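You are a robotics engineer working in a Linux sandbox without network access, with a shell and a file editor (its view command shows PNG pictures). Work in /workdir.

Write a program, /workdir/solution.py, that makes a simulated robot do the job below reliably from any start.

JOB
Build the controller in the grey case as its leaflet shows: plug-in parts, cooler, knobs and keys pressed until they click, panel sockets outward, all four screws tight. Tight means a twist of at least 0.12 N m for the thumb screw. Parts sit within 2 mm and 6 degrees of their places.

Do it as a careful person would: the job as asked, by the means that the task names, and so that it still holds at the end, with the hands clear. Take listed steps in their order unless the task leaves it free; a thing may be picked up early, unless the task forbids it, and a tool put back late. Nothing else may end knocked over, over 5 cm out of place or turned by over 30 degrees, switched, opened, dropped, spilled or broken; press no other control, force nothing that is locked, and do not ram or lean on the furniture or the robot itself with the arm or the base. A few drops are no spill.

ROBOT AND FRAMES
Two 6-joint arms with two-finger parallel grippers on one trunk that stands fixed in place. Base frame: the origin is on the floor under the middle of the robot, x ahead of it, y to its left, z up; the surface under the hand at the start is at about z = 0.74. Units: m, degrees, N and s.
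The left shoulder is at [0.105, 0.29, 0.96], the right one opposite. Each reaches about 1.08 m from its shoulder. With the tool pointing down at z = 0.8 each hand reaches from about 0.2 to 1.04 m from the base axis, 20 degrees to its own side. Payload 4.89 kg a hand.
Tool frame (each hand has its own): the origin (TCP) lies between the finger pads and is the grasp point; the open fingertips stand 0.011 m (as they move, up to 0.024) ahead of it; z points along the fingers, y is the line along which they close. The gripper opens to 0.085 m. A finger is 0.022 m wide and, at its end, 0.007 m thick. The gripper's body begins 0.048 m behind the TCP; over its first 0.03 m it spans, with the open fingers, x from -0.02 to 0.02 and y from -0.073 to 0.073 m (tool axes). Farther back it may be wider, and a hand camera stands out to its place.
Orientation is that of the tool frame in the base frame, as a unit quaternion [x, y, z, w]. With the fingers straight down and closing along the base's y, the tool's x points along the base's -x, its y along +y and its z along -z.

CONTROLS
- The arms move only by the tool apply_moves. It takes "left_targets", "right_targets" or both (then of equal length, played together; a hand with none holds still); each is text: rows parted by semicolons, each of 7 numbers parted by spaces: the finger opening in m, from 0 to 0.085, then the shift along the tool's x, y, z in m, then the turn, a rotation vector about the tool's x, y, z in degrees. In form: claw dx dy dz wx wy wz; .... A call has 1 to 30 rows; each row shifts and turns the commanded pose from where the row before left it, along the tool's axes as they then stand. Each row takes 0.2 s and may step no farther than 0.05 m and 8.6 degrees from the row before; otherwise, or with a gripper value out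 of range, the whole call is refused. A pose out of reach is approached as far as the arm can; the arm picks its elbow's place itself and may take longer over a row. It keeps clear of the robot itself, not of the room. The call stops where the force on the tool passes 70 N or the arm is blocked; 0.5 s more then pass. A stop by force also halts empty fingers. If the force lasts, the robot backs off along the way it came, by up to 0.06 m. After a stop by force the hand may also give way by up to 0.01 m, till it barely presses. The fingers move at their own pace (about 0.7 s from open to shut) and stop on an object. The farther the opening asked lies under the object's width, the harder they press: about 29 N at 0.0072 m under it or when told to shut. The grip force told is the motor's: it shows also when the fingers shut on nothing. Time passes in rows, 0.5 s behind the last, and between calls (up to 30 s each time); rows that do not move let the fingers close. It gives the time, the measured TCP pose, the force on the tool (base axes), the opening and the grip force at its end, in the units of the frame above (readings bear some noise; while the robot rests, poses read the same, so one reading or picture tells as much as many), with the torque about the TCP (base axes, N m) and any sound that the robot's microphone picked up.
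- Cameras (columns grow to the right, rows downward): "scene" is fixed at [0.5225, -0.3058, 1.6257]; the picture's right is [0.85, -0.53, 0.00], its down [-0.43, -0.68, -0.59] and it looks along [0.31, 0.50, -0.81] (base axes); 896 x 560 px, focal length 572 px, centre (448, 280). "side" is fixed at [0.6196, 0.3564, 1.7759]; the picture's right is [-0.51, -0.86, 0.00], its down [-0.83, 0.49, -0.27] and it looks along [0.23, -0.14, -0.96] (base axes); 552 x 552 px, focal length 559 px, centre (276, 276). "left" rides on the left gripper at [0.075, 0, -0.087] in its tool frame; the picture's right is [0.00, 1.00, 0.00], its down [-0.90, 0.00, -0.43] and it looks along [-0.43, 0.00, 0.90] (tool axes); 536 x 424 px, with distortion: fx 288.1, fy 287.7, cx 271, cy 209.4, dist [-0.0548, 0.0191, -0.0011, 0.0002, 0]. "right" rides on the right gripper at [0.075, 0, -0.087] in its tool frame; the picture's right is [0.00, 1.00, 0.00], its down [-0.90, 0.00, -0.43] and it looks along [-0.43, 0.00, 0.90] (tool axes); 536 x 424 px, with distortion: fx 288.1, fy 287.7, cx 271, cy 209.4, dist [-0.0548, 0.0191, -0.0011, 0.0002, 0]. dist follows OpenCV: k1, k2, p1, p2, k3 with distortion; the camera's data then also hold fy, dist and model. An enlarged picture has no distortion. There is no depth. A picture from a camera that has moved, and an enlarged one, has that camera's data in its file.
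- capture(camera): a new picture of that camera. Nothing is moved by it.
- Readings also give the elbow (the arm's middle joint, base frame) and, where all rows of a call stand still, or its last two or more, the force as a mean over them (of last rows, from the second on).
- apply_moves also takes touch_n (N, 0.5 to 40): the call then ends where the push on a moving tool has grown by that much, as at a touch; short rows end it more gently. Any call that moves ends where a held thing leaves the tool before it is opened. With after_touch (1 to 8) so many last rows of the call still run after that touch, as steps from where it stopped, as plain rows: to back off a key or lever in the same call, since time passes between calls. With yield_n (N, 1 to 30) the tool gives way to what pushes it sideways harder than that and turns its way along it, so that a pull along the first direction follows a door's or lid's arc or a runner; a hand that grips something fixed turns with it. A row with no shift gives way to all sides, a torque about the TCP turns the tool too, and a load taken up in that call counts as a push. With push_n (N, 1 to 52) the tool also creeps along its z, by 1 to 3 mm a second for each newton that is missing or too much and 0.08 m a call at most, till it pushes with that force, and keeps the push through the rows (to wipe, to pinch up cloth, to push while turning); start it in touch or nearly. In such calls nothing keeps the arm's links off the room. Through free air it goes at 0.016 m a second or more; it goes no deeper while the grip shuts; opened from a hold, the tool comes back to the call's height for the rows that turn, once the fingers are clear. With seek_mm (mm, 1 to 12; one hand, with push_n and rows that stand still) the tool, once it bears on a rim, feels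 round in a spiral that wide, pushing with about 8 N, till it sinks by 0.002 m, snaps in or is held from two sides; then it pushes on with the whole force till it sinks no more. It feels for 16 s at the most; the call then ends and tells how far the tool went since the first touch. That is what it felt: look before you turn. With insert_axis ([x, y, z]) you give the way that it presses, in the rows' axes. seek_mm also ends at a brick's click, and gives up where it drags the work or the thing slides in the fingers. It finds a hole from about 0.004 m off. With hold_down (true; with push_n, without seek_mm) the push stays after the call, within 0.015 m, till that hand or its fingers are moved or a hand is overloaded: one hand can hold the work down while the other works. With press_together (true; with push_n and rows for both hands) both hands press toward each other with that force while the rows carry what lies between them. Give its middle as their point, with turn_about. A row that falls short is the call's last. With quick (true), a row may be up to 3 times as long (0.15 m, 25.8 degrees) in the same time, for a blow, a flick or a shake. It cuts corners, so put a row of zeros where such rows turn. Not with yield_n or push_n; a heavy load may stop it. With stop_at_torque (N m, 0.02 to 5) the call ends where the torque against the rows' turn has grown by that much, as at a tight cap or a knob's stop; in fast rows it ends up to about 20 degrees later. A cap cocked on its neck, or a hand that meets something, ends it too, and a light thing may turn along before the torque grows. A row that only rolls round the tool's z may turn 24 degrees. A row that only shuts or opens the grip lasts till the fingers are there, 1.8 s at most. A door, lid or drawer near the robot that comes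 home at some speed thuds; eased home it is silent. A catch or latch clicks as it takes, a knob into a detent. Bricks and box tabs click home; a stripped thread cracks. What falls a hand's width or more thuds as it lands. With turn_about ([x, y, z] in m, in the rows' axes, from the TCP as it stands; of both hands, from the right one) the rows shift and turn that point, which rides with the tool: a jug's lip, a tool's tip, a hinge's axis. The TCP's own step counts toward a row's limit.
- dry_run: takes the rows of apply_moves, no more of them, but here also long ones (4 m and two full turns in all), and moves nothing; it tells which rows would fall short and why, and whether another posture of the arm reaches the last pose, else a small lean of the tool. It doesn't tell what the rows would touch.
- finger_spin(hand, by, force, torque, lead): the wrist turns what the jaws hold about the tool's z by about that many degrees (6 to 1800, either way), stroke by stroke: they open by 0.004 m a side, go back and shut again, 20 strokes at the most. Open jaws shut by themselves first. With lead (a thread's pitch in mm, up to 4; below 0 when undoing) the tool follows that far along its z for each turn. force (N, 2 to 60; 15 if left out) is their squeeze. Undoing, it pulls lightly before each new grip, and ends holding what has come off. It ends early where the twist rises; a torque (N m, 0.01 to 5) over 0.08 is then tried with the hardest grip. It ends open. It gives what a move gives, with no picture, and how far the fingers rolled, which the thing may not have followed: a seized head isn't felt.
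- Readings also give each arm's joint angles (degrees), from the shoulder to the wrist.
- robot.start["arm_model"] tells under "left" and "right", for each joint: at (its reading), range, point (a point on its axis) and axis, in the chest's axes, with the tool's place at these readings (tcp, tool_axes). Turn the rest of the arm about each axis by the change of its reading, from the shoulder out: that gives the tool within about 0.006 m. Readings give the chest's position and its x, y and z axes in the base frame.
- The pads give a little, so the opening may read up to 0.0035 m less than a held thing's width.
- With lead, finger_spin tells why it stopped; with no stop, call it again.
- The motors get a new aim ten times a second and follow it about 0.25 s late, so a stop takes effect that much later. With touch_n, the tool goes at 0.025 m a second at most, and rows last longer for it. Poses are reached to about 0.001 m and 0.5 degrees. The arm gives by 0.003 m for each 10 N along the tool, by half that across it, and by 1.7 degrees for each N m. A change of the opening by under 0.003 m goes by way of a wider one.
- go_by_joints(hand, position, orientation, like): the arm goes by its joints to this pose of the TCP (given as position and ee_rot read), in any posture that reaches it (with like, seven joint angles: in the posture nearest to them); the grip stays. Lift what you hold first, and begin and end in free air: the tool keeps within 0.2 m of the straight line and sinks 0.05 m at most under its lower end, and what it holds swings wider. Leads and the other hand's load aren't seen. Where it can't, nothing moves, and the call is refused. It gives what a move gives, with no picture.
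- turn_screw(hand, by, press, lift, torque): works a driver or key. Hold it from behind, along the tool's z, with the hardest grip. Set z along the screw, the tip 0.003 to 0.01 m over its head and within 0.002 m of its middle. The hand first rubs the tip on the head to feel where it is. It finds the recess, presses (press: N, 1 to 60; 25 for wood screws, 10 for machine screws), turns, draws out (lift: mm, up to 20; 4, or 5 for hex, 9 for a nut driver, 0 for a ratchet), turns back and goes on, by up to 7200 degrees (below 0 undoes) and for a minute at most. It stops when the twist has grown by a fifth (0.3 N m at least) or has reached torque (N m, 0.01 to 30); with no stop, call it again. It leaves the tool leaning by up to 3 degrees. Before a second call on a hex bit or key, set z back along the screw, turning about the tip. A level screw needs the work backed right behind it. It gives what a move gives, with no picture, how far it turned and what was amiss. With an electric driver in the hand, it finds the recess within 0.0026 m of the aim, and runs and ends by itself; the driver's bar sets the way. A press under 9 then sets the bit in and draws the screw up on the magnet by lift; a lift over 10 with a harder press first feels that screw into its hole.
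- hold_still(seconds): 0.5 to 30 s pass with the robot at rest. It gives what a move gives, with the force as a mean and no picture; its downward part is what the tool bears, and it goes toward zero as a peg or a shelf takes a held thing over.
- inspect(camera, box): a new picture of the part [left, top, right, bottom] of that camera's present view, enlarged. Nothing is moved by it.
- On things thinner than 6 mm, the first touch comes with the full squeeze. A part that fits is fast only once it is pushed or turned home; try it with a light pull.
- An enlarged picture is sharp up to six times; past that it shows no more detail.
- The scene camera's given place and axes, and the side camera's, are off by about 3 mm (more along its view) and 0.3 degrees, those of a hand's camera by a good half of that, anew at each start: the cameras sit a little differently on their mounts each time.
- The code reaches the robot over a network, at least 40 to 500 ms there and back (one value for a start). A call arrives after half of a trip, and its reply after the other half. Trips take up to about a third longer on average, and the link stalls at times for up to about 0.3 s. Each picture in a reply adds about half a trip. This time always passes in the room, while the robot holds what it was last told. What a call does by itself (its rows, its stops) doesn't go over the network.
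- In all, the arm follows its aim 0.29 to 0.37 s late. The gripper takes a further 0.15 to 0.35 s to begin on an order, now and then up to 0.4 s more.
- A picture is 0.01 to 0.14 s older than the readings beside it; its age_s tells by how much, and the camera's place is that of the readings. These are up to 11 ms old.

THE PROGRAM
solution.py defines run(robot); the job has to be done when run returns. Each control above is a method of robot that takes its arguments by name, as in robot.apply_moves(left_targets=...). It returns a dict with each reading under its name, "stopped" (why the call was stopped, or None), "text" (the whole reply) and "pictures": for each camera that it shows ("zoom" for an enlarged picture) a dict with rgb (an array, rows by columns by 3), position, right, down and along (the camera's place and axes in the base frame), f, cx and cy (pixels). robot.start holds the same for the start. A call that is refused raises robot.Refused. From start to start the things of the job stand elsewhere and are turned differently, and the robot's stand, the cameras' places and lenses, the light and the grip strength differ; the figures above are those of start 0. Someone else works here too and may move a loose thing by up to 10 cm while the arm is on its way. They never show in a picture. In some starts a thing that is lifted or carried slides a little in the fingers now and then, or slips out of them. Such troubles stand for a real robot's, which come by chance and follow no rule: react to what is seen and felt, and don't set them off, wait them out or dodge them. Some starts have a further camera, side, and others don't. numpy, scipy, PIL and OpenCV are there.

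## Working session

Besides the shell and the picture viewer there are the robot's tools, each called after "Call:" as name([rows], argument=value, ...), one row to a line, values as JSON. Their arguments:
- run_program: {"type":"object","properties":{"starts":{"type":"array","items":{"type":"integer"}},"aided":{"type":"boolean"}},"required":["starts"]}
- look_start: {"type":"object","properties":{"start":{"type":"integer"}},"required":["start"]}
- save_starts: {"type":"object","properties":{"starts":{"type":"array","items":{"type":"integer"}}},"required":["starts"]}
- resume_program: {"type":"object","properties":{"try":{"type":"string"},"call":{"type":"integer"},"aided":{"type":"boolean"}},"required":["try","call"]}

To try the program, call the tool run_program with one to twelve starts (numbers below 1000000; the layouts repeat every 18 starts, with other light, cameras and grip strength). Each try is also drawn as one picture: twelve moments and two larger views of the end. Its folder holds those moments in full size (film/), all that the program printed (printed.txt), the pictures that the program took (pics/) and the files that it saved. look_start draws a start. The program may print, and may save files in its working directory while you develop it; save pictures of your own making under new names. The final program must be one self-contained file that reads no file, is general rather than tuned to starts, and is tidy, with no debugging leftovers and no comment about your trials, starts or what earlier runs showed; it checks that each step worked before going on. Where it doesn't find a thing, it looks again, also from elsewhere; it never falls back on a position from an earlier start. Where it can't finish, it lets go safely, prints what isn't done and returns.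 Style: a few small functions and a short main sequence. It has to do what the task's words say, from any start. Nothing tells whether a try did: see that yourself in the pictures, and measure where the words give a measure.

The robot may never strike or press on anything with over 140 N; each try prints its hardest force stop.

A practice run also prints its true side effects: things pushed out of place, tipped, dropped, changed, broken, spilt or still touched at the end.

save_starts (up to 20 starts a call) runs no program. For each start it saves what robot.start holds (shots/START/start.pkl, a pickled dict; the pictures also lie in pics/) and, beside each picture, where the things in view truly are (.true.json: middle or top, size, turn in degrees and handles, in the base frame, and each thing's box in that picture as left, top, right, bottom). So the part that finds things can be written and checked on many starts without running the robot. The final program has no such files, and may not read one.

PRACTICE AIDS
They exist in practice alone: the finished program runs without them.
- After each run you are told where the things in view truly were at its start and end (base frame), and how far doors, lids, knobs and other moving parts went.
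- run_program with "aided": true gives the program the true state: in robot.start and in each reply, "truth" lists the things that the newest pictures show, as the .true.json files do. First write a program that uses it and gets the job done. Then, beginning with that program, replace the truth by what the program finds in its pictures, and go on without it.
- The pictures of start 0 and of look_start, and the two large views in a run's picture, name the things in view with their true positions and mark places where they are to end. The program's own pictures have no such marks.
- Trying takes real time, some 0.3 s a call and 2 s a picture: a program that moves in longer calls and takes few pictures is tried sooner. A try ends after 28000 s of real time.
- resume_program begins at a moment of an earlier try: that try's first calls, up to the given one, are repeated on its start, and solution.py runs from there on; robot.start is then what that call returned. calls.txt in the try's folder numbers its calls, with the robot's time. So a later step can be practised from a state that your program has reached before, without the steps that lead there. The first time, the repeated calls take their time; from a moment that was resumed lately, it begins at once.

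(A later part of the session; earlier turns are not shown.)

```bash
cd /workdir; sed -n 1250,1570p solution.py
```

```text
    if not bench.look(part):
        raise Trouble(f'the {part.name} is not where it was')
    part.pinch = usual_pinch(part)


def close_on(bench, part):
    """Goes around the part and takes it; a part that lies is taken as low as the ground allows."""
    hand, grasp, lower = bench.hand, part.pose @ part.pinch.grasp, 1.5 * (part.pose[2, 2] < 0.5)
    bench.misses.append(grasp)
    hand.move(grasp @ frame(z=-25))
    hand.settle(raised(grasp @ frame(z=-24), -lower), 0.7)
    if hand.feel(raised(grasp, -lower), 3 if part.astray else 25) > 2 + 2 * lower:
        raise Trouble(f'the fingers met something by the {part.name}')
    hand.take(part.pinch.width)
    bench.misses.clear()


def fetch(bench, part):
    """Takes the part by the pinch chosen for it and lifts it."""
    hand = bench.hand
    if part.astray:
        bench.travel(raised(part.pose @ part.pinch.grasp @ frame(z=-25), 30), part.pinch.opening)
    close_on(bench, part)
    miss = between(part.pose @ part.pinch.grasp, hand.at) * [1, 0, 1, 0, 1, 0]
    part.base, part.offset = hand, inv(part.pinch.grasp @ twist(miss))
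    if bench.helper.held:
        withdraw(bench.helper)
    in_hand(bench, part, AS_TAKEN)
    hand.move(raised(hand.aim, 15), step=5)


def in_hand(bench, part, doubt):
    """Corrects by a picture how the part lies in the fingers; a far slide counts only if it fits clearly better."""
    shape, doubt = part.shape.at(part.offset), LOOSELY if part.size else doubt
    picture = bench.picture(shape.at(bench.hand.at).edges[:, :3])
    near, far = (fit([picture], shape, picture.tool, bench.error, doubt=doubt, reach=reach, spans=(10, 7, 5, 3, 3))
                 for reach in (0, 30))
    found = far if far.share > near.share + 0.1 else near
    if found.share > 0.4:
        part.offset = inv(picture.tool) @ found.pose @ part.offset


def let_go(hand, part):
    part.base, part.offset, part.astray = None, part.pose, True
    hand.grip(min(part.pinch.width + 8, 85))


def feel_in(hand, poses, above, below, **options):
    """Feels down from above each of these poses in turn; tells whether it got in at one."""
    for pose in poses:
        hand.settle(raised(pose, above), 0.35)
        short = hand.feel(raised(pose, -below), **options)
        if short < 3.5:
            return True
    return False


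def put_down(bench, part):
    """Lowers the part to its resting place, feeling for the pocket if it has one."""
    hand, rest = bench.hand, part.pinch.rest
    bench.travel(raised(rest @ inv(part.offset), 55))
    in_hand(bench, part, AS_PIVOTED)
    goal, lead = rest @ inv(part.offset), min(part.lead, 15) + 2
    hand.move(raised(goal, lead + 2), step=15)
    shifts = 0.9 * carried(frame(yaw=heading(rest)), [(*step, 0) for step in AROUND + AROUND[:1]])
    feel_in(hand, [frame(*shift) @ goal for shift in shifts], lead, 1)
    let_go(hand, part)
    hand.move(raised(hand.aim, 45), step=15)


def drag(bench, part):
    """Draws a part that the fingers cannot get around into the open, with the fingertips on top of it."""
    hand, way = bench.hand, best_drag(bench.relief(part), part)
    if way is None:
        raise DeadEnd(f'the {part.name} lies where the fingers cannot get it')
    touch, shift = way
    bench.travel(raised(touch, 25), 0)
    hand.feel(raised(touch, -6), 3)
    hand.move(frame(*shift) @ hand.aim, step=5, push_n=5)
    hand.aim = hand.at
    part.offset = frame(*shift) @ part.offset


def make_room(bench, part):
    """Takes the panel pad away if the part lies in front of it or behind it; else draws the part out."""
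    pad = bench.things['panel pad']
    x, y, z = carried(inv(pad.pose) @ part.pose, part.shape.bounds()[0])
    if is_brought(pad) and abs(x) < 160 and 70 < abs(y) < 130 and z < 15:
        return_panel_pad(bench)
    else:
        drag(bench, part)


# ---------------------------------------------------------------- turning a flat part upright between the hands

MEETING = tool(680, 0, 960, 45, 90)


def roll_to(helper, roll, back=0):
    now = between(MEETING, helper.aim)[5]
    helper.move(*[MEETING @ frame(z=-back, yaw=yaw) for yaw in np.linspace(now, roll, 4)], rest=1)


def withdraw(helper):
    helper.grip(32)
    helper.move(helper.aim @ frame(z=-90))
    roll_to(helper, 0, 150)
    helper.move(PARKED)


def hand_over(bench, part):
    """The right hand takes the part by one end."""
    hand, helper, grasp = bench.hand, bench.helper, inv(part.offset)
    end = -np.sign(grasp[0, 3] + carried(grasp, (40, 0, -90))[0])
    hold = tool(end * part.end[0], 0, part.end[1], 90 + 90 * end, 90) @ frame(z=-tip(0))
    roll = min(range(-165, 166, 5), key=lambda roll: (MEETING @ frame(yaw=roll) @ inv(hold) @ grasp)[2, 2])
    bench.travel(MEETING @ frame(yaw=roll) @ inv(hold) @ grasp)
    in_hand(bench, part, AS_PIVOTED)
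    helper.move(MEETING @ frame(z=-150), opening=32)
    roll_to(helper, roll, 40)
    if helper.feel(part.pose @ hold, 5) > 3:
        raise Trouble(f'the right hand met something by the {part.name}')
    helper.take(2.4)
    part.base, part.offset = helper, inv(hold)
    hand.grip(part.pinch.width + 16)
    hand.move(hand.aim @ frame(z=-130))


def turn_up(bench, part, axis, rolls):
    """The right hand rolls this axis of the part upward, and the left one looks how the part then lies."""
    for _ in range(3):
        roll_to(bench.helper, max(rolls, key=lambda roll: (MEETING @ frame(yaw=roll) @ part.offset)[2, :3] @ axis))
        pictures = bench.close_ups(carried(part.pose, part.shape.bounds()[0]), 120)
        found = best_fit(pictures, part, [part.pose], bench.error, Shape(),
                         lambda found: found.share > 0.5 and found.pose[2, 2] * axis[2] >= 0)
        if found:
            part.offset = min((inv(bench.helper.at) @ found.pose @ turn for turn in part.alike), key=lambda pose: pose[2, 0])
            if found.pose[2, :3] @ axis > 0:
                return
    raise Trouble(f'the {part.name} is not to be seen in the right hand')


# ---------------------------------------------------------------- building in

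def enter_grooves(hand, part, goal):
    """A panel pivots in the fingers if one end misses its groove, so it is felt in, shifting one end or the other."""
    poses = [goal @ frame(0, (a + b) / 2, 0, (a - b) * 0.3) for a, b in AROUND * 2]
    if not feel_in(hand, [raised(pose, part.lead) for pose in poses], 4, 8, step=1, force=1.8):
        raise Trouble(f'the {part.name} does not find its grooves')


def insert(bench, part):
    """Brings the held part into its guides and pushes it down them."""
    hand, host, clicks = bench.hand, part.host, bench.hand.clicks
    clear_of_walls = frame(x=-5 if part.name == 'fan' else 0) @ part.seat
    above = raised(clear_of_walls @ inv(part.offset), 62)
    if part.name == 'cover':
        bench.travel(host.pose @ above)
    else:
        bench.hover(host, above)
    in_hand(bench, part, AS_SLID)
    goal, way_down = (host.pose @ pose @ inv(part.offset) for pose in (part.seat, clear_of_walls))
    hand.move(raised(way_down, 62))
    if hand.feel(raised(way_down, part.lead + 4), 15, 8) > 6:
        raise Trouble(f'the {part.name} met something over its place')
    if 'panel' in part.name:
        enter_grooves(hand, part, goal)
    else:
        hand.settle(raised(goal, part.lead + 3))
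    short = hand.push(10, goal)
    if short > part.slack and 'panel' not in part.name:
        short = hand.push(12, goal, seek_mm=3)
    if hand.clicks == clicks and not -5 < short < part.slack + 1:
        raise Trouble(f'the {part.name} does not go into its place')
    for force in 15, 20:
        if part.latches and hand.clicks == clicks:
            hand.push(force, goal)


def tighten(bench, part):
    hand = bench.hand
    hand.held = 0
    for _ in range(7):
        hand.read(bench.robot.finger_spin(hand='left', by=1800, torque=0.18, lead=0.7))
        hand.aim = hand.at
        if hand.stopped:
            return
    raise DeadEnd(f'the {part.name} does not get tight')


def press(bench, part):
    """Presses on the part with the shut fingers; tells whether it then stands at the height of its seat."""
    hand = bench.hand
    top = part.host.pose @ part.seat @ tool(*part.grasp[:2, 3], part.top + tip(0), heading(part.grasp) + 180)
    hand.move(raised(top, 12), rest=1)
    hand.grip(0)
    short = hand.push(35 if part.latches else 8, top)
    return abs(short) < 1.8


def in_grooves(bench, part):
    """Tells from above whether both ends of the panel are in their grooves."""
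    bench.hover(part.host, viewpoint(part.seat[:3, 3] * (1, 0.8, 1), 90, 0, 260))
    part.offset = part.host.pose @ part.seat
    found = bench.sees(part, (0, 10, 0, 0, 0, 5))
    return found.share > 0.3 and abs(carried(inv(part.offset) @ found.pose, [(-90, 0, 0), (90, 0, 0)])[:, 1]).max() < 2.8


def place(bench, part):
    hand, clicks = bench.hand, bench.hand.clicks
    insert(bench, part)
    if 'screw' in part.name:
        tighten(bench, part)
    let_go(hand, part)
    seated = (part.latches and hand.clicks > clicks) or press(bench, part)
    hand.move(raised(hand.aim, 50), rest=1)
    if not seated or 'panel' in part.name and not in_grooves(bench, part):
        raise (DeadEnd if 'screw' in part.name else Trouble)(f'the {part.name} does not sit right')
    part.base, part.offset = part.host, part.seat


def pick_up(bench, part):
    """Gets the part into the left hand, wherever it is; a part that lies wedged is only drawn out."""
    over_host = viewpoint(part.seat[:3, 3] / 2, 90, 0, 240)
    if part.base is bench.helper:
        turn_up(bench, part, (0, part.seat[1, 3], 0), (-70, 70))
        turn_up(bench, part, (0, 0, 1), (0, 168))
        part.pinch = usual_pinch(part)
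    elif part.astray:
        bench.locate(part)
        bench.travel(part.host.pose @ over_host)
        bench.look(part.host)
        part.pinch = best_pinch(bench, part)
        if part.pinch is None:
            return make_room(bench, part)
    else:
        if part.base is bench.things['panel pad']:
            insist(bring_panel_pad, bench)
        if part.name == 'cover':
            bench.hover(part.host, over_host)
        approach(bench, part)
    fetch(bench, part)


def back_off(bench):
    """Frees both hands after a step that did not work."""
    hand, helper = bench.hand, bench.helper
    for arm in hand, helper:
        arm.aim = arm.at
    if helper.at[2, 2] > -0.5 and not helper.held:
        withdraw(helper)
    elif not helper.held:
        helper.move(raised(helper.aim, max(0, bench.table + 160 - helper.aim[2, 3])), PARKED)
    hand.move(raised(hand.aim, max(20, bench.table + 135 - hand.aim[2, 3])), step=20)


def build_in(bench, part):
    hand, tries = bench.hand, 0
    bench.overviews.append(bench.overview())
    for _ in range(20):
        try:
            if part.base in (hand, bench.helper) and not part.base.held:
                part.base, part.offset, part.astray = None, part.pose, True
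            if part.base is not hand:
                tries = 0
                pick_up(bench, part)
            if part.base is not hand:
                continue
            tries += 1
            if tries < 3 and part.pinch.grasp is part.grasp:
                return place(bench, part)
            (hand_over if tries < 3 and part.pinch.handed else put_down)(bench, part)
        except Trouble:
            part.astray = True
            insist(back_off, bench)
    raise DeadEnd(f'the {part.name} could not be built in')


def insist(step, bench):
    """Does the step, and again if it did not work."""
    for last in False, False, True:
        try:
            return step(bench)
        except Trouble as trouble:
            if last:
                raise DeadEnd(trouble) from trouble
            if step is not back_off:
                back_off(bench)


def get_to_know(bench):
    bench.helper.move(PARKED)
    bench.survey(*[thing for thing in bench.things.values() if thing.size])
    bench.calibrate()


def clear_away(bench):
    """Puts down what a hand still holds and the panel pad back, and takes the hands away."""
    for part in bench.parts:
        if part.base is bench.helper and bench.helper.held:
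            pick_up(bench, part)
        if part.base is bench.hand and bench.hand.held:
            put_down(bench, part)
    return_panel_pad(bench)
    bench.travel(tool(600, 480, bench.table + 300), 85)


def run(robot):
    bench = Bench(robot)
    before = {'board': [get_to_know, bring_case], 'power brick': [bring_parts_pad], 'black panel': [bring_case, bring_panel_pad]}
    try:
        for part in bench.parts:
            for step in before.get(part.name, []):
                insist(step, bench)
            build_in(bench, part)
    except (DeadEnd, robot.Refused) as reason:
        print(f'Stopped: {reason}. Not built in:', ', '.join(p.name for p in bench.parts if p.base is not p.host))
    try:
        insist(clear_away, bench)
    except (DeadEnd, robot.Refused) as reason:
        print(f'Not cleared away: {reason}.')
```

View /workdir/runs/035_start105/film.png

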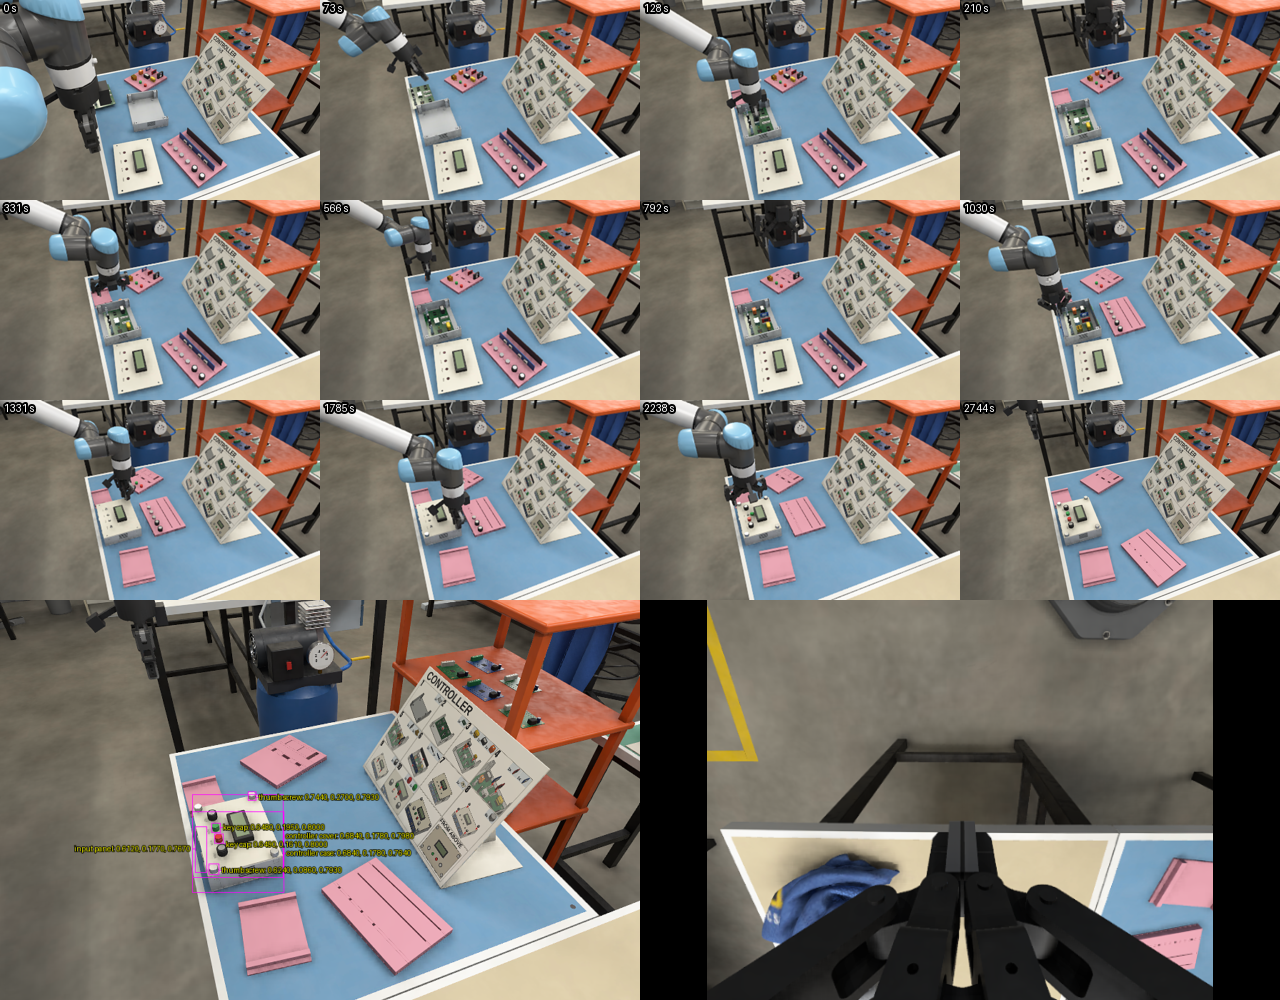

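```bash
cd /workdir; python3 - <<'E'
from PIL import Image, ImageDraw
ims=[]
for s in range(100,110):
    im=Image.open(f'runs/035_start{s}/film.png').convert('RGB')
    c=im.crop((960,400,1280,600)).resize((640,400),Image.LANCZOS)
    ImageDraw.Draw(c).text((5,380),str(s),fill=(255,255,0))
    ims.append(c)
for k in range(2):
    M=Image.new('RGB',(1920,800))
    for i,c in enumerate(ims[5*k:5*k+5]): M.paste(c,(640*(i%3),400*(i//3)))
    M.save(f'/tmp/end{k}.png')
E
head -30 runs/035_start105/calls.txt; for s in 100 101 102 103 104 105 106 107 108 109; do echo $s $(wc -l < runs/035_start$s/calls.txt) $(cut -d' ' -f2- runs/035_start$s/calls.txt | grep -o '[a-z_]\+' | sort | uniq -c | tr '\n' ' '); done
```

```text
1 3.0 s apply_moves
2 5.6 s apply_moves
3 5.7 s inspect
4 8.6 s apply_moves
5 8.7 s inspect
6 11.6 s apply_moves
7 11.8 s inspect
8 35.5 s apply_moves
9 35.7 s inspect
10 39.5 s apply_moves
11 39.7 s inspect
12 43.6 s apply_moves
13 43.7 s inspect
14 46.8 s apply_moves
15 47.0 s inspect
16 52.6 s apply_moves
17 52.8 s inspect
18 57.8 s apply_moves
19 60.0 s apply_moves
20 61.0 s apply_moves
21 62.0 s apply_moves
22 66.4 s apply_moves
23 67.4 s apply_moves
24 69.0 s apply_moves
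25 73.0 s apply_moves
26 77.6 s apply_moves
27 78.8 s apply_moves
28 79.0 s inspect
29 82.0 s apply_moves
30 83.2 s apply_moves
100 860 659 apply_moves 12 finger_spin 189 inspect 860 s
101 745 585 apply_moves 12 finger_spin 148 inspect 745 s
102 704 546 apply_moves 12 finger_spin 146 inspect 704 s
103 795 635 apply_moves 12 finger_spin 148 inspect 795 s
104 797 621 apply_moves 12 finger_spin 164 inspect 797 s
105 1140 901 apply_moves 12 finger_spin 227 inspect 1140 s
106 730 572 apply_moves 12 finger_spin 146 inspect 730 s
107 879 682 apply_moves 12 finger_spin 185 inspect 879 s
108 723 563 apply_moves 12 finger_spin 148 inspect 723 s
109 760 599 apply_moves 13 finger_spin 148 inspect 760 s
```

View /tmp/end0.png

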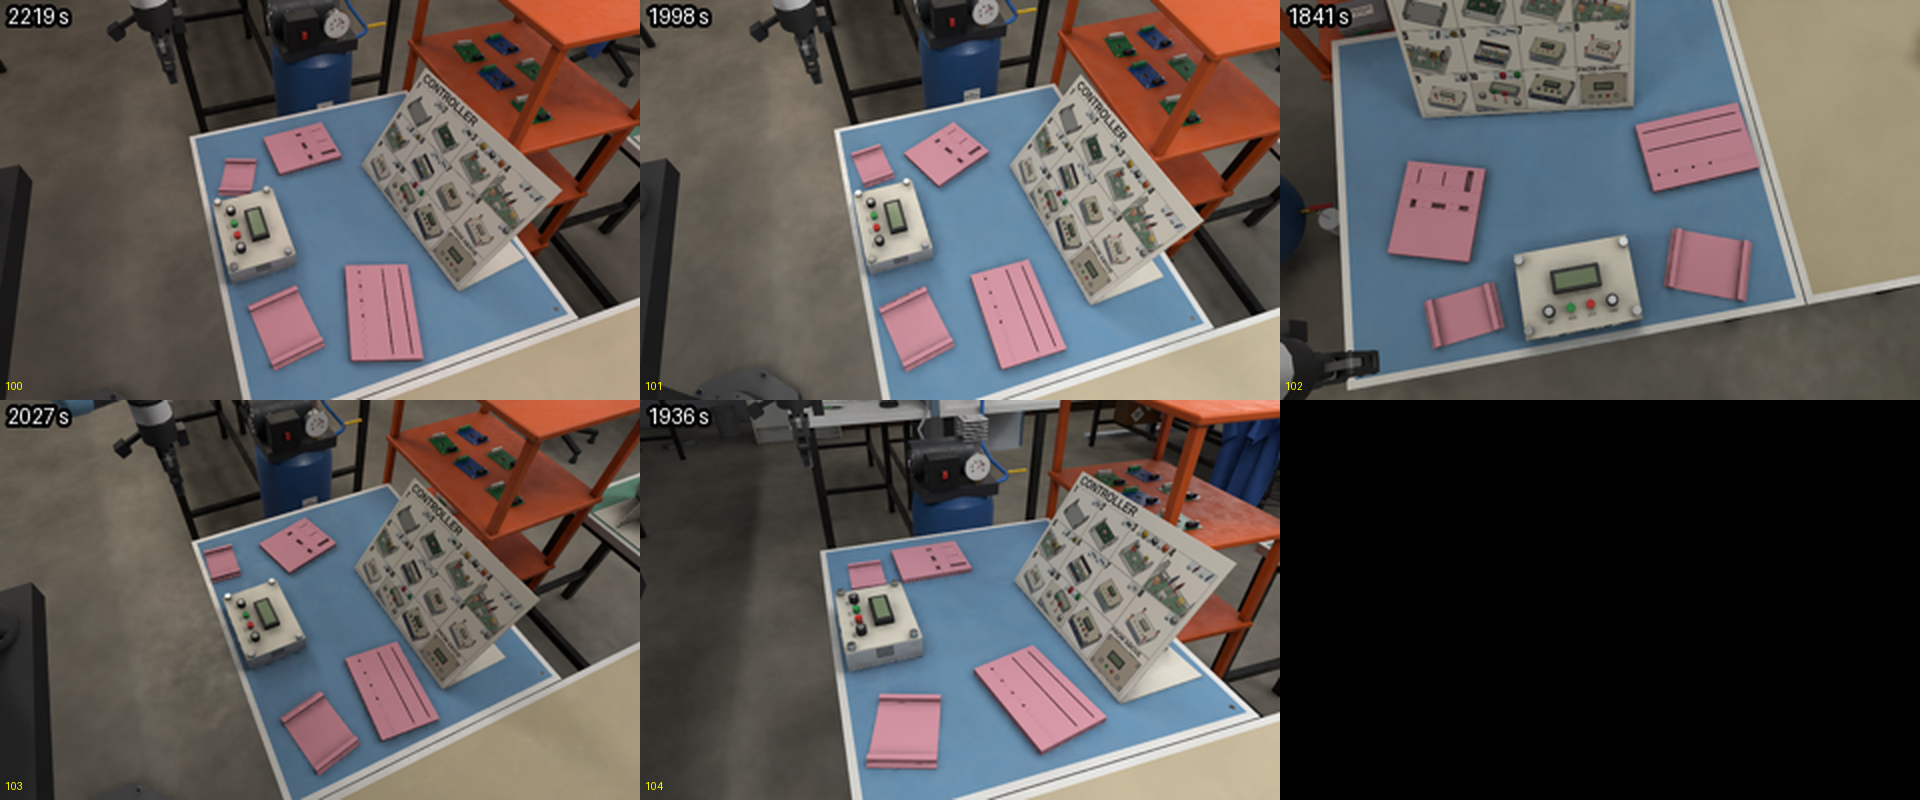

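View /tmp/end1.png

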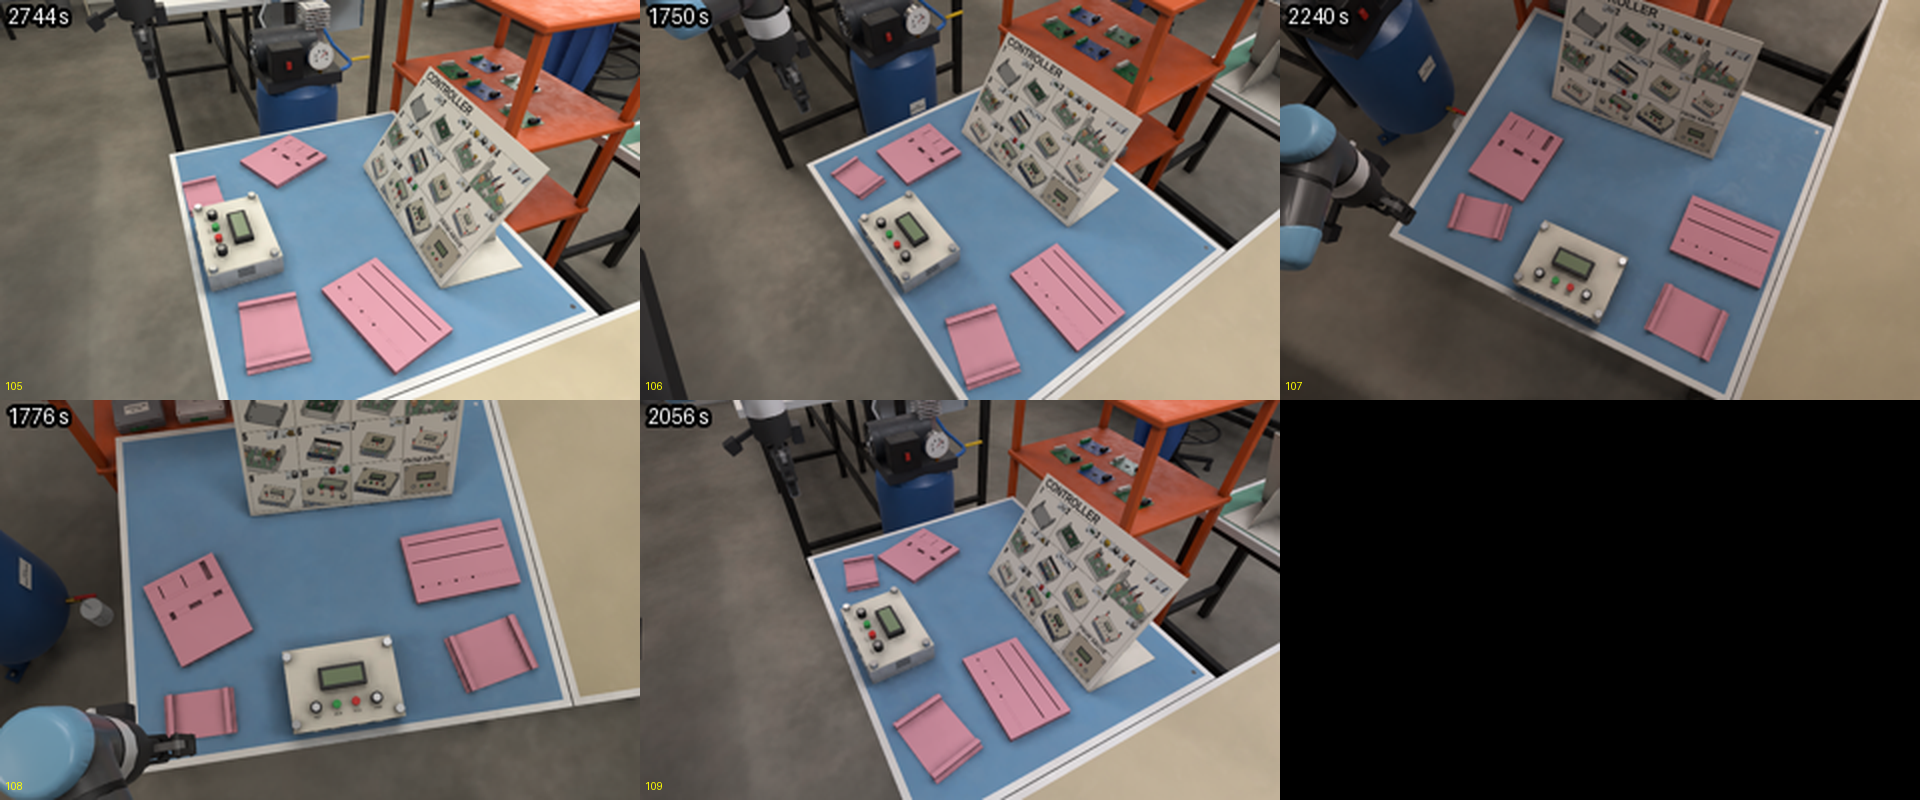

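Call:
run_program(starts=[110,111,112,113,114,115,116,117,118,119])

```text
start 110: the program ran to its end; ended at 1394 s after 632 calls; force stops 0; side effects: none; picture: runs/036_start110/film.png
truly, at the start (base frame, m): controller case middle [0.861, 0.184, 0.764], turned -97.0 degrees; main board middle [0.677, 0.459, 0.78], turned -66.0 degrees; case fan middle [0.928, 0.363, 0.763], turned -105.0 degrees; input panel middle [0.916, -0.084, 0.764], turned -88.0 degrees; output panel middle [0.959, -0.082, 0.764], turned -88.0 degrees; controller cover middle [0.723, -0.086, 0.764], turned -85.0 degrees; plug-in relay middle [0.9, 0.469, 0.761], turned -15.0 degrees; power brick middle [0.888, 0.423, 0.759], turned -105.0 degrees; radio card middle [0.952, 0.456, 0.761], turned -105.0 degrees; input card middle [0.94, 0.409, 0.761], turned 75.0 degrees; backup battery middle [0.876, 0.376, 0.762], turned -105.0 degrees; processor cooler middle [0.842, 0.474, 0.764], turned -105.0 degrees; key cap middle [0.828, 0.424, 0.759], turned -105.0 degrees; key cap middle [0.819, 0.387, 0.759], turned -105.0 degrees; thumb screw middle [0.864, 0.001, 0.754], turned -88.0 degrees; thumb screw middle [0.865, -0.033, 0.754], turned -88.0 degrees
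truly, at the end (base frame, m): controller case middle [0.685, 0.193, 0.764], turned -89.0 degrees; main board middle [0.685, 0.193, 0.777], turned -89.0 degrees; case fan middle [0.686, 0.103, 0.766], turned -89.0 degrees; input panel middle [0.613, 0.192, 0.767], turned -89.0 degrees; output panel middle [0.757, 0.194, 0.767], turned -89.0 degrees; controller cover middle [0.685, 0.193, 0.798], turned -89.0 degrees; plug-in relay middle [0.68, 0.249, 0.769], turned -89.0 degrees; power brick middle [0.716, 0.249, 0.766], turned -89.0 degrees; radio card middle [0.716, 0.21, 0.768], turned -89.0 degrees; input card middle [0.717, 0.178, 0.768], turned 91.0 degrees; backup battery middle [0.718, 0.14, 0.77], turned -89.0 degrees; processor cooler middle [0.681, 0.141, 0.766], turned -89.0 degrees; key cap middle [0.823, 0.425, 0.759], turned -105.0 degrees; key cap middle [0.814, 0.388, 0.759], turned -104.0 degrees; thumb screw middle [0.743, 0.286, 0.793], turned -117.0 degrees; thumb screw middle [0.626, 0.1, 0.793], turned -109.0 degrees
Stopped: the screw 3 does not sit right. Not built in: screw 3, screw 4, left knob, right knob, red key, green key

start 111: the program ran to its end; ended at 1931 s after 711 calls; force stops 0; side effects: none; picture: runs/036_start111/film.png
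truly, at the start (base frame, m): controller case middle [0.824, 0.205, 0.764], turned -89.0 degrees; main board middle [0.683, 0.474, 0.78], turned -86.0 degrees; case fan middle [0.956, 0.444, 0.763], turned -67.0 degrees; input panel middle [0.93, -0.032, 0.764], turned -99.0 degrees; output panel middle [0.973, -0.039, 0.764], turned -99.0 degrees; controller cover middle [0.722, -0.057, 0.764], turned -78.0 degrees; plug-in relay middle [0.869, 0.511, 0.761], turned 23.0 degrees; power brick middle [0.887, 0.467, 0.759], turned -67.0 degrees; radio card middle [0.918, 0.532, 0.761], turned -67.0 degrees; input card middle [0.937, 0.488, 0.761], turned 113.0 degrees; backup battery middle [0.906, 0.423, 0.762], turned -67.0 degrees; processor cooler middle [0.819, 0.479, 0.764], turned -67.0 degrees; key cap middle [0.84, 0.431, 0.759], turned -67.0 degrees; key cap middle [0.854, 0.396, 0.759], turned -67.0 degrees; thumb screw middle [0.895, 0.061, 0.754], turned -99.0 degrees; thumb screw middle [0.89, 0.028, 0.754], turned -99.0 degrees
truly, at the end (base frame, m): controller case middle [0.682, 0.224, 0.764], turned -90.0 degrees; main board middle [0.682, 0.224, 0.777], turned -90.0 degrees; case fan middle [0.682, 0.133, 0.766], turned -90.0 degrees; input panel middle [0.61, 0.224, 0.767], turned -90.0 degrees; output panel middle [0.755, 0.224, 0.767], turned -90.0 degrees; controller cover middle [0.682, 0.224, 0.798], turned -90.0 degrees; plug-in relay middle [0.678, 0.28, 0.768], turned -90.0 degrees; power brick middle [0.714, 0.28, 0.767], turned -90.0 degrees; radio card middle [0.712, 0.24, 0.768], turned -90.0 degrees; input card middle [0.713, 0.208, 0.768], turned 90.0 degrees; backup battery middle [0.714, 0.17, 0.769], turned -90.0 degrees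; processor cooler middle [0.677, 0.172, 0.766], turned -90.0 degrees; key cap middle [0.646, 0.241, 0.8], turned -90.0 degrees; key cap middle [0.646, 0.207, 0.8], turned -87.0 degrees; thumb screw middle [0.742, 0.316, 0.793], turned -113.0 degrees; thumb screw middle [0.622, 0.132, 0.793], turned -114.0 degrees

start 112: the program ran to its end; ended at 1940 s after 794 calls; force stops 0; side effects: none; picture: runs/036_start112/film.png
truly, at the start (base frame, m): controller case middle [0.816, 0.204, 0.764], turned -95.0 degrees; main board middle [0.67, 0.447, 0.78], turned -78.0 degrees; case fan middle [0.964, 0.394, 0.763], turned -103.0 degrees; input panel middle [0.925, -0.04, 0.764], turned -79.0 degrees; output panel middle [0.968, -0.031, 0.764], turned -79.0 degrees; controller cover middle [0.704, -0.088, 0.764], turned -75.0 degrees; plug-in relay middle [0.933, 0.5, 0.761], turned -13.0 degrees; power brick middle [0.923, 0.453, 0.759], turned -103.0 degrees; radio card middle [0.986, 0.488, 0.761], turned -103.0 degrees; input card middle [0.975, 0.441, 0.761], turned 77.0 degrees; backup battery middle [0.912, 0.406, 0.762], turned -103.0 degrees; processor cooler middle [0.875, 0.503, 0.764], turned -103.0 degrees; key cap middle [0.863, 0.452, 0.759], turned -103.0 degrees; key cap middle [0.854, 0.415, 0.759], turned -103.0 degrees; thumb screw middle [0.86, 0.036, 0.754], turned -79.0 degrees; thumb screw middle [0.867, 0.003, 0.754], turned -79.0 degrees
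truly, at the end (base frame, m): controller case middle [0.683, 0.197, 0.764], turned -90.0 degrees; main board middle [0.684, 0.197, 0.777], turned -90.0 degrees; case fan middle [0.683, 0.106, 0.766], turned -90.0 degrees; input panel middle [0.611, 0.198, 0.767], turned -91.0 degrees; output panel middle [0.756, 0.196, 0.767], turned -90.0 degrees; controller cover middle [0.684, 0.197, 0.798], turned -90.0 degrees; plug-in relay middle [0.68, 0.254, 0.768], turned -90.0 degrees; power brick middle [0.716, 0.253, 0.766], turned -90.0 degrees; radio card middle [0.715, 0.213, 0.768], turned -90.0 degrees; input card middle [0.715, 0.181, 0.768], turned 90.0 degrees; backup battery middle [0.715, 0.143, 0.769], turned -90.0 degrees; processor cooler middle [0.678, 0.145, 0.766], turned -90.0 degrees; key cap middle [0.648, 0.215, 0.8], turned -87.0 degrees; key cap middle [0.647, 0.181, 0.8], turned -88.0 degrees; thumb screw middle [0.744, 0.289, 0.793], turned 98.0 degrees; thumb screw middle [0.622, 0.105, 0.793], turned -103.0 degrees

start 113: the program ran to its end; ended at 2185 s after 886 calls; force stops 0; side effects: none; picture: runs/036_start113/film.png
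truly, at the start (base frame, m): controller case middle [0.892, 0.187, 0.764], turned -105.0 degrees; main board middle [0.707, 0.425, 0.78], turned -81.0 degrees; case fan middle [0.941, 0.401, 0.763], turned -96.0 degrees; input panel middle [0.883, -0.095, 0.764], turned -87.0 degrees; output panel middle [0.927, -0.093, 0.764], turned -87.0 degrees; controller cover middle [0.688, -0.105, 0.764], turned -96.0 degrees; plug-in relay middle [0.897, 0.502, 0.761], turned -6.0 degrees; power brick middle [0.892, 0.454, 0.759], turned -96.0 degrees; radio card middle [0.951, 0.496, 0.761], turned -96.0 degrees; input card middle [0.946, 0.448, 0.761], turned 84.0 degrees; backup battery middle [0.888, 0.406, 0.762], turned -96.0 degrees; processor cooler middle [0.839, 0.498, 0.764], turned -96.0 degrees; key cap middle [0.833, 0.446, 0.759], turned -96.0 degrees; key cap middle [0.829, 0.408, 0.759], turned -96.0 degrees; thumb screw middle [0.829, -0.011, 0.754], turned -87.0 degrees; thumb screw middle [0.831, -0.045, 0.754], turned -87.0 degrees
truly, at the end (base frame, m): controller case middle [0.685, 0.174, 0.764], turned -89.0 degrees; main board middle [0.686, 0.174, 0.777], turned -89.0 degrees; case fan middle [0.687, 0.083, 0.766], turned -89.0 degrees; input panel middle [0.613, 0.173, 0.767], turned -89.0 degrees; output panel middle [0.758, 0.175, 0.767], turned -89.0 degrees; controller cover middle [0.686, 0.174, 0.798], turned -89.0 degrees; plug-in relay middle [0.681, 0.23, 0.769], turned -89.0 degrees; power brick middle [0.717, 0.23, 0.767], turned -89.0 degrees; radio card middle [0.717, 0.191, 0.769], turned -89.0 degrees; input card middle [0.717, 0.159, 0.768], turned 91.0 degrees; backup battery middle [0.718, 0.121, 0.769], turned -89.0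 degrees; processor cooler middle [0.681, 0.122, 0.766], turned -89.0 degrees; key cap middle [0.649, 0.191, 0.8], turned -87.0 degrees; key cap middle [0.65, 0.157, 0.8], turned -86.0 degrees; thumb screw middle [0.744, 0.267, 0.793], turned 96.0 degrees; thumb screw middle [0.626, 0.081, 0.793], turned -96.0 degrees

start 114: the program ran to its end; ended at 1834 s after 710 calls; force stops 0; side effects: none; picture: runs/036_start114/film.png
truly, at the start (base frame, m): controller case middle [0.897, 0.179, 0.764], turned -65.0 degrees; main board middle [0.664, 0.396, 0.78], turned -83.0 degrees; case fan middle [0.941, 0.431, 0.763], turned -72.0 degrees; input panel middle [0.943, -0.089, 0.764], turned -97.0 degrees; output panel middle [0.987, -0.094, 0.764], turned -97.0 degrees; controller cover middle [0.754, -0.094, 0.764], turned -87.0 degrees; plug-in relay middle [0.859, 0.505, 0.761], turned 18.0 degrees; power brick middle [0.875, 0.46, 0.759], turned -72.0 degrees; radio card middle [0.911, 0.522, 0.761], turned -72.0 degrees; input card middle [0.926, 0.477, 0.761], turned 108.0 degrees; backup battery middle [0.89, 0.414, 0.762], turned -72.0 degrees; processor cooler middle [0.808, 0.477, 0.764], turned -72.0 degrees; key cap middle [0.824, 0.428, 0.759], turned -72.0 degrees; key cap middle [0.836, 0.392, 0.759], turned -72.0 degrees; thumb screw middle [0.905, 0.003, 0.754], turned -97.0 degrees; thumb screw middle [0.901, -0.03, 0.754], turned -97.0 degrees
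truly, at the end (base frame, m): controller case middle [0.681, 0.163, 0.764], turned -89.0 degrees; main board middle [0.681, 0.164, 0.777], turned -90.0 degrees; case fan middle [0.682, 0.073, 0.766], turned -89.0 degrees; input panel middle [0.609, 0.162, 0.767], turned -89.0 degrees; output panel middle [0.754, 0.164, 0.767], turned -89.0 degrees; controller cover middle [0.681, 0.163, 0.798], turned -89.0 degrees; plug-in relay middle [0.677, 0.22, 0.769], turned -90.0 degrees; power brick middle [0.713, 0.22, 0.766], turned -90.0 degrees; radio card middle [0.712, 0.18, 0.768], turned -90.0 degrees; input card middle [0.713, 0.148, 0.768], turned 90.0 degrees; backup battery middle [0.714, 0.11, 0.769], turned -90.0 degrees; processor cooler middle [0.677, 0.111, 0.766], turned -90.0 degrees; key cap middle [0.645, 0.18, 0.8], turned -90.0 degrees; key cap middle [0.645, 0.146, 0.8], turned -89.0 degrees; thumb screw middle [0.74, 0.256, 0.793], turned -116.0 degrees; thumb screw middle [0.622, 0.071, 0.793], turned -104.0 degrees

start 115: the program ran to its end; ended at 1758 s after 718 calls; force stops 0; side effects: none; picture: runs/036_start115/film.png
truly, at the start (base frame, m): controller case middle [0.875, 0.18, 0.764], turned -104.0 degrees; main board middle [0.67, 0.494, 0.78], turned -94.0 degrees; case fan middle [0.933, 0.402, 0.763], turned -97.0 degrees; input panel middle [0.945, -0.097, 0.764], turned -98.0 degrees; output panel middle [0.988, -0.103, 0.764], turned -98.0 degrees; controller cover middle [0.706, -0.083, 0.764], turned -72.0 degrees; plug-in relay middle [0.892, 0.504, 0.761], turned -7.0 degrees; power brick middle [0.886, 0.457, 0.759], turned -97.0 degrees; radio card middle [0.945, 0.498, 0.761], turned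 -97.0 degrees; input card middle [0.939, 0.45, 0.761], turned 83.0 degrees; backup battery middle [0.88, 0.409, 0.762], turned -97.0 degrees; processor cooler middle [0.833, 0.501, 0.764], turned -97.0 degrees; key cap middle [0.826, 0.45, 0.759], turned -97.0 degrees; key cap middle [0.822, 0.412, 0.759], turned -97.0 degrees; thumb screw middle [0.908, -0.004, 0.754], turned -98.0 degrees; thumb screw middle [0.903, -0.038, 0.754], turned -98.0 degrees
truly, at the end (base frame, m): controller case middle [0.686, 0.221, 0.764], turned -90.0 degrees; main board middle [0.686, 0.221, 0.777], turned -90.0 degrees; case fan middle [0.686, 0.131, 0.766], turned -90.0 degrees; input panel middle [0.614, 0.22, 0.767], turned -90.0 degrees; output panel middle [0.759, 0.221, 0.767], turned -90.0 degrees; controller cover middle [0.686, 0.221, 0.798], turned -90.0 degrees; plug-in relay middle [0.682, 0.277, 0.768], turned -90.0 degrees; power brick middle [0.718, 0.277, 0.766], turned -90.0 degrees; radio card middle [0.718, 0.237, 0.769], turned -90.0 degrees; input card middle [0.718, 0.205, 0.768], turned 90.0 degrees; backup battery middle [0.719, 0.167, 0.769], turned -90.0 degrees; processor cooler middle [0.682, 0.169, 0.766], turned -90.0 degrees; key cap middle [0.65, 0.238, 0.8], turned -88.0 degrees; key cap middle [0.65, 0.204, 0.8], turned -87.0 degrees; thumb screw middle [0.746, 0.313, 0.793], turned -116.0 degrees; thumb screw middle [0.626, 0.129, 0.793], turned -109.0 degrees

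start 116: the program ran to its end; ended at 1969 s after 759 calls; force stops 0; side effects: none; picture: runs/036_start116/film.png
truly, at the start (base frame, m): controller case middle [0.839, 0.214, 0.764], turned -82.0 degrees; main board middle [0.664, 0.397, 0.78], turned -92.0 degrees; case fan middle [0.939, 0.389, 0.763], turned -115.0 degrees; input panel middle [0.903, -0.093, 0.764], turned -92.0 degrees; output panel middle [0.946, -0.095, 0.764], turned -92.0 degrees; controller cover middle [0.71, -0.108, 0.764], turned -96.0 degrees; plug-in relay middle [0.93, 0.499, 0.761], turned -25.0 degrees; power brick middle [0.91, 0.455, 0.759], turned -115.0 degrees; radio card middle [0.979, 0.476, 0.761], turned -115.0 degrees; input card middle [0.959, 0.432, 0.761], turned 65.0 degrees; backup battery middle [0.89, 0.411, 0.762], turned -115.0 degrees; processor cooler middle [0.873, 0.514, 0.764], turned -115.0 degrees; key cap middle [0.851, 0.466, 0.759], turned -115.0 degrees; key cap middle [0.836, 0.432, 0.759], turned -115.0 degrees; thumb screw middle [0.857, -0.004, 0.754], turned -92.0 degrees; thumb screw middle [0.856, -0.038, 0.754], turned -92.0 degrees
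truly, at the end (base frame, m): controller case middle [0.681, 0.161, 0.764], turned -90.0 degrees; main board middle [0.682, 0.161, 0.777], turned -90.0 degrees; case fan middle [0.681, 0.07, 0.766], turned -90.0 degrees; input panel middle [0.609, 0.162, 0.767], turned -90.0 degrees; output panel middle [0.754, 0.161, 0.767], turned -90.0 degrees; controller cover middle [0.681, 0.161, 0.798], turned -90.0 degrees; plug-in relay middle [0.678, 0.218, 0.769], turned -89.0 degrees; power brick middle [0.714, 0.217, 0.768], turned -90.0 degrees; radio card middle [0.713, 0.177, 0.768], turned -90.0 degrees; input card middle [0.713, 0.145, 0.768], turned 90.0 degrees; backup battery middle [0.714, 0.107, 0.77], turned -90.0 degrees; processor cooler middle [0.677, 0.109, 0.766], turned -90.0 degrees; key cap middle [0.646, 0.179, 0.8], turned -89.0 degrees; key cap middle [0.646, 0.145, 0.8], turned -88.0 degrees; thumb screw middle [0.742, 0.253, 0.793], turned -108.0 degrees; thumb screw middle [0.621, 0.069, 0.793], turned -111.0 degrees

start 117: the program ran to its end; ended at 1895 s after 778 calls; force stops 0; side effects: none; picture: runs/036_start117/film.png
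truly, at the start (base frame, m): controller case middle [0.875, 0.166, 0.764], turned -84.0 degrees; main board middle [0.668, 0.39, 0.78], turned -79.0 degrees; case fan middle [0.936, 0.326, 0.763], turned -112.0 degrees; input panel middle [0.917, -0.088, 0.764], turned -89.0 degrees; output panel middle [0.961, -0.087, 0.764], turned -89.0 degrees; controller cover middle [0.696, -0.117, 0.764], turned -105.0 degrees; plug-in relay middle [0.922, 0.435, 0.761], turned -22.0 degrees; power brick middle [0.904, 0.391, 0.759], turned -112.0 degrees; radio card middle [0.972, 0.415, 0.761], turned -112.0 degrees; input card middle [0.954, 0.37, 0.761], turned 68.0 degrees; backup battery middle [0.886, 0.346, 0.762], turned -112.0 degrees; processor cooler middle [0.865, 0.448, 0.764], turned -112.0 degrees; key cap middle [0.845, 0.4, 0.759], turned -112.0 degrees; key cap middle [0.831, 0.365, 0.759], turned -112.0 degrees; thumb screw middle [0.867, -0.001, 0.754], turned -89.0 degrees; thumb screw middle [0.867, -0.035, 0.754], turned -89.0 degrees
truly, at the end (base frame, m): controller case middle [0.684, 0.15, 0.764], turned -90.0 degrees; main board middle [0.684, 0.15, 0.777], turned -90.0 degrees; case fan middle [0.685, 0.059, 0.766], turned -90.0 degrees; input panel middle [0.612, 0.149, 0.767], turned -90.0 degrees; output panel middle [0.757, 0.15, 0.767], turned -90.0 degrees; controller cover middle [0.685, 0.149, 0.798], turned -90.0 degrees; plug-in relay middle [0.68, 0.205, 0.768], turned -90.0 degrees; power brick middle [0.716, 0.205, 0.766], turned -90.0 degrees; radio card middle [0.716, 0.166, 0.768], turned -90.0 degrees; input card middle [0.716, 0.134, 0.768], turned 90.0 degrees; backup battery middle [0.717, 0.096, 0.77], turned -90.0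 degrees; processor cooler middle [0.68, 0.097, 0.766], turned -90.0 degrees; key cap middle [0.648, 0.166, 0.8], turned -90.0 degrees; key cap middle [0.649, 0.132, 0.8], turned -89.0 degrees; thumb screw middle [0.744, 0.242, 0.793], turned 148.0 degrees; thumb screw middle [0.625, 0.058, 0.793], turned -113.0 degrees

start 118: the program ran to its end; ended at 2251 s after 874 calls; force stops 0; side effects: none; picture: runs/036_start118/film.png
truly, at the start (base frame, m): controller case middle [0.884, 0.19, 0.764], turned -78.0 degrees; main board middle [0.687, 0.387, 0.78], turned -110.0 degrees; case fan middle [0.943, 0.391, 0.763], turned -87.0 degrees; input panel middle [0.905, -0.089, 0.764], turned -107.0 degrees; output panel middle [0.946, -0.101, 0.764], turned -107.0 degrees; controller cover middle [0.696, -0.05, 0.764], turned -82.0 degrees; plug-in relay middle [0.884, 0.484, 0.761], turned 3.0 degrees; power brick middle [0.887, 0.436, 0.759], turned -87.0 degrees; radio card middle [0.938, 0.487, 0.761], turned -87.0 degrees; input card middle [0.941, 0.439, 0.761], turned 93.0 degrees; backup battery middle [0.89, 0.388, 0.762], turned -87.0 degrees; processor cooler middle [0.827, 0.47, 0.764], turned -87.0 degrees; key cap middle [0.83, 0.418, 0.759], turned -87.0 degrees; key cap middle [0.832, 0.38, 0.759], turned -87.0 degrees; thumb screw middle [0.883, 0.009, 0.754], turned -107.0 degrees; thumb screw middle [0.873, -0.024, 0.754], turned -107.0 degrees
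truly, at the end (base frame, m): controller case middle [0.683, 0.176, 0.764], turned -91.0 degrees; main board middle [0.683, 0.176, 0.777], turned -90.0 degrees; case fan middle [0.682, 0.085, 0.766], turned -90.0 degrees; input panel middle [0.61, 0.176, 0.767], turned -91.0 degrees; output panel middle [0.755, 0.174, 0.767], turned -91.0 degrees; controller cover middle [0.682, 0.176, 0.798], turned -91.0 degrees; plug-in relay middle [0.679, 0.231, 0.768], turned -89.0 degrees; power brick middle [0.715, 0.231, 0.767], turned -90.0 degrees; radio card middle [0.714, 0.191, 0.769], turned -90.0 degrees; input card middle [0.714, 0.159, 0.769], turned 90.0 degrees; backup battery middle [0.714, 0.121, 0.77], turned -90.0 degrees; processor cooler middle [0.677, 0.124, 0.766], turned -90.0 degrees; key cap middle [0.647, 0.193, 0.8], turned -90.0 degrees; key cap middle [0.646, 0.159, 0.8], turned -91.0 degrees; thumb screw middle [0.744, 0.267, 0.793], turned -69.0 degrees; thumb screw middle [0.622, 0.084, 0.793], turned -109.0 degrees

start 119: the program ran to its end; ended at 1828 s after 786 calls; force stops 0; side effects: none; picture: runs/036_start119/film.png
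truly, at the start (base frame, m): controller case middle [0.879, 0.149, 0.764], turned -90.0 degrees; main board middle [0.668, 0.423, 0.78], turned -82.0 degrees; case fan middle [0.959, 0.383, 0.763], turned -66.0 degrees; input panel middle [0.902, -0.076, 0.764], turned -91.0 degrees; output panel middle [0.945, -0.076, 0.764], turned -91.0 degrees; controller cover middle [0.678, -0.042, 0.764], turned -79.0 degrees; plug-in relay middle [0.871, 0.449, 0.761], turned 24.0 degrees; power brick middle [0.89, 0.405, 0.759], turned -66.0 degrees; radio card middle [0.92, 0.471, 0.761], turned -66.0 degrees; input card middle [0.939, 0.427, 0.761], turned 114.0 degrees; backup battery middle [0.909, 0.361, 0.762], turned -66.0 degrees; processor cooler middle [0.821, 0.416, 0.764], turned -66.0 degrees; key cap middle [0.842, 0.369, 0.759], turned -66.0 degrees; key cap middle [0.858, 0.334, 0.759], turned -66.0 degrees; thumb screw middle [0.854, 0.012, 0.754], turned -91.0 degrees; thumb screw middle [0.853, -0.022, 0.754], turned -91.0 degrees
truly, at the end (base frame, m): controller case middle [0.681, 0.21, 0.764], turned -90.0 degrees; main board middle [0.681, 0.21, 0.777], turned -90.0 degrees; case fan middle [0.681, 0.119, 0.766], turned -90.0 degrees; input panel middle [0.609, 0.21, 0.767], turned -90.0 degrees; output panel middle [0.754, 0.21, 0.767], turned -90.0 degrees; controller cover middle [0.681, 0.21, 0.798], turned -90.0 degrees; plug-in relay middle [0.678, 0.266, 0.768], turned -90.0 degrees; power brick middle [0.714, 0.266, 0.766], turned -90.0 degrees; radio card middle [0.713, 0.226, 0.769], turned -90.0 degrees; input card middle [0.712, 0.194, 0.768], turned 90.0 degrees; backup battery middle [0.713, 0.156, 0.769], turned -90.0 degrees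; processor cooler middle [0.676, 0.158, 0.766], turned -90.0 degrees; key cap middle [0.645, 0.227, 0.8], turned -89.0 degrees; key cap middle [0.645, 0.193, 0.8], turned -89.0 degrees; thumb screw middle [0.741, 0.302, 0.793], turned -116.0 degrees; thumb screw middle [0.621, 0.118, 0.793], turned -109.0 degrees
```

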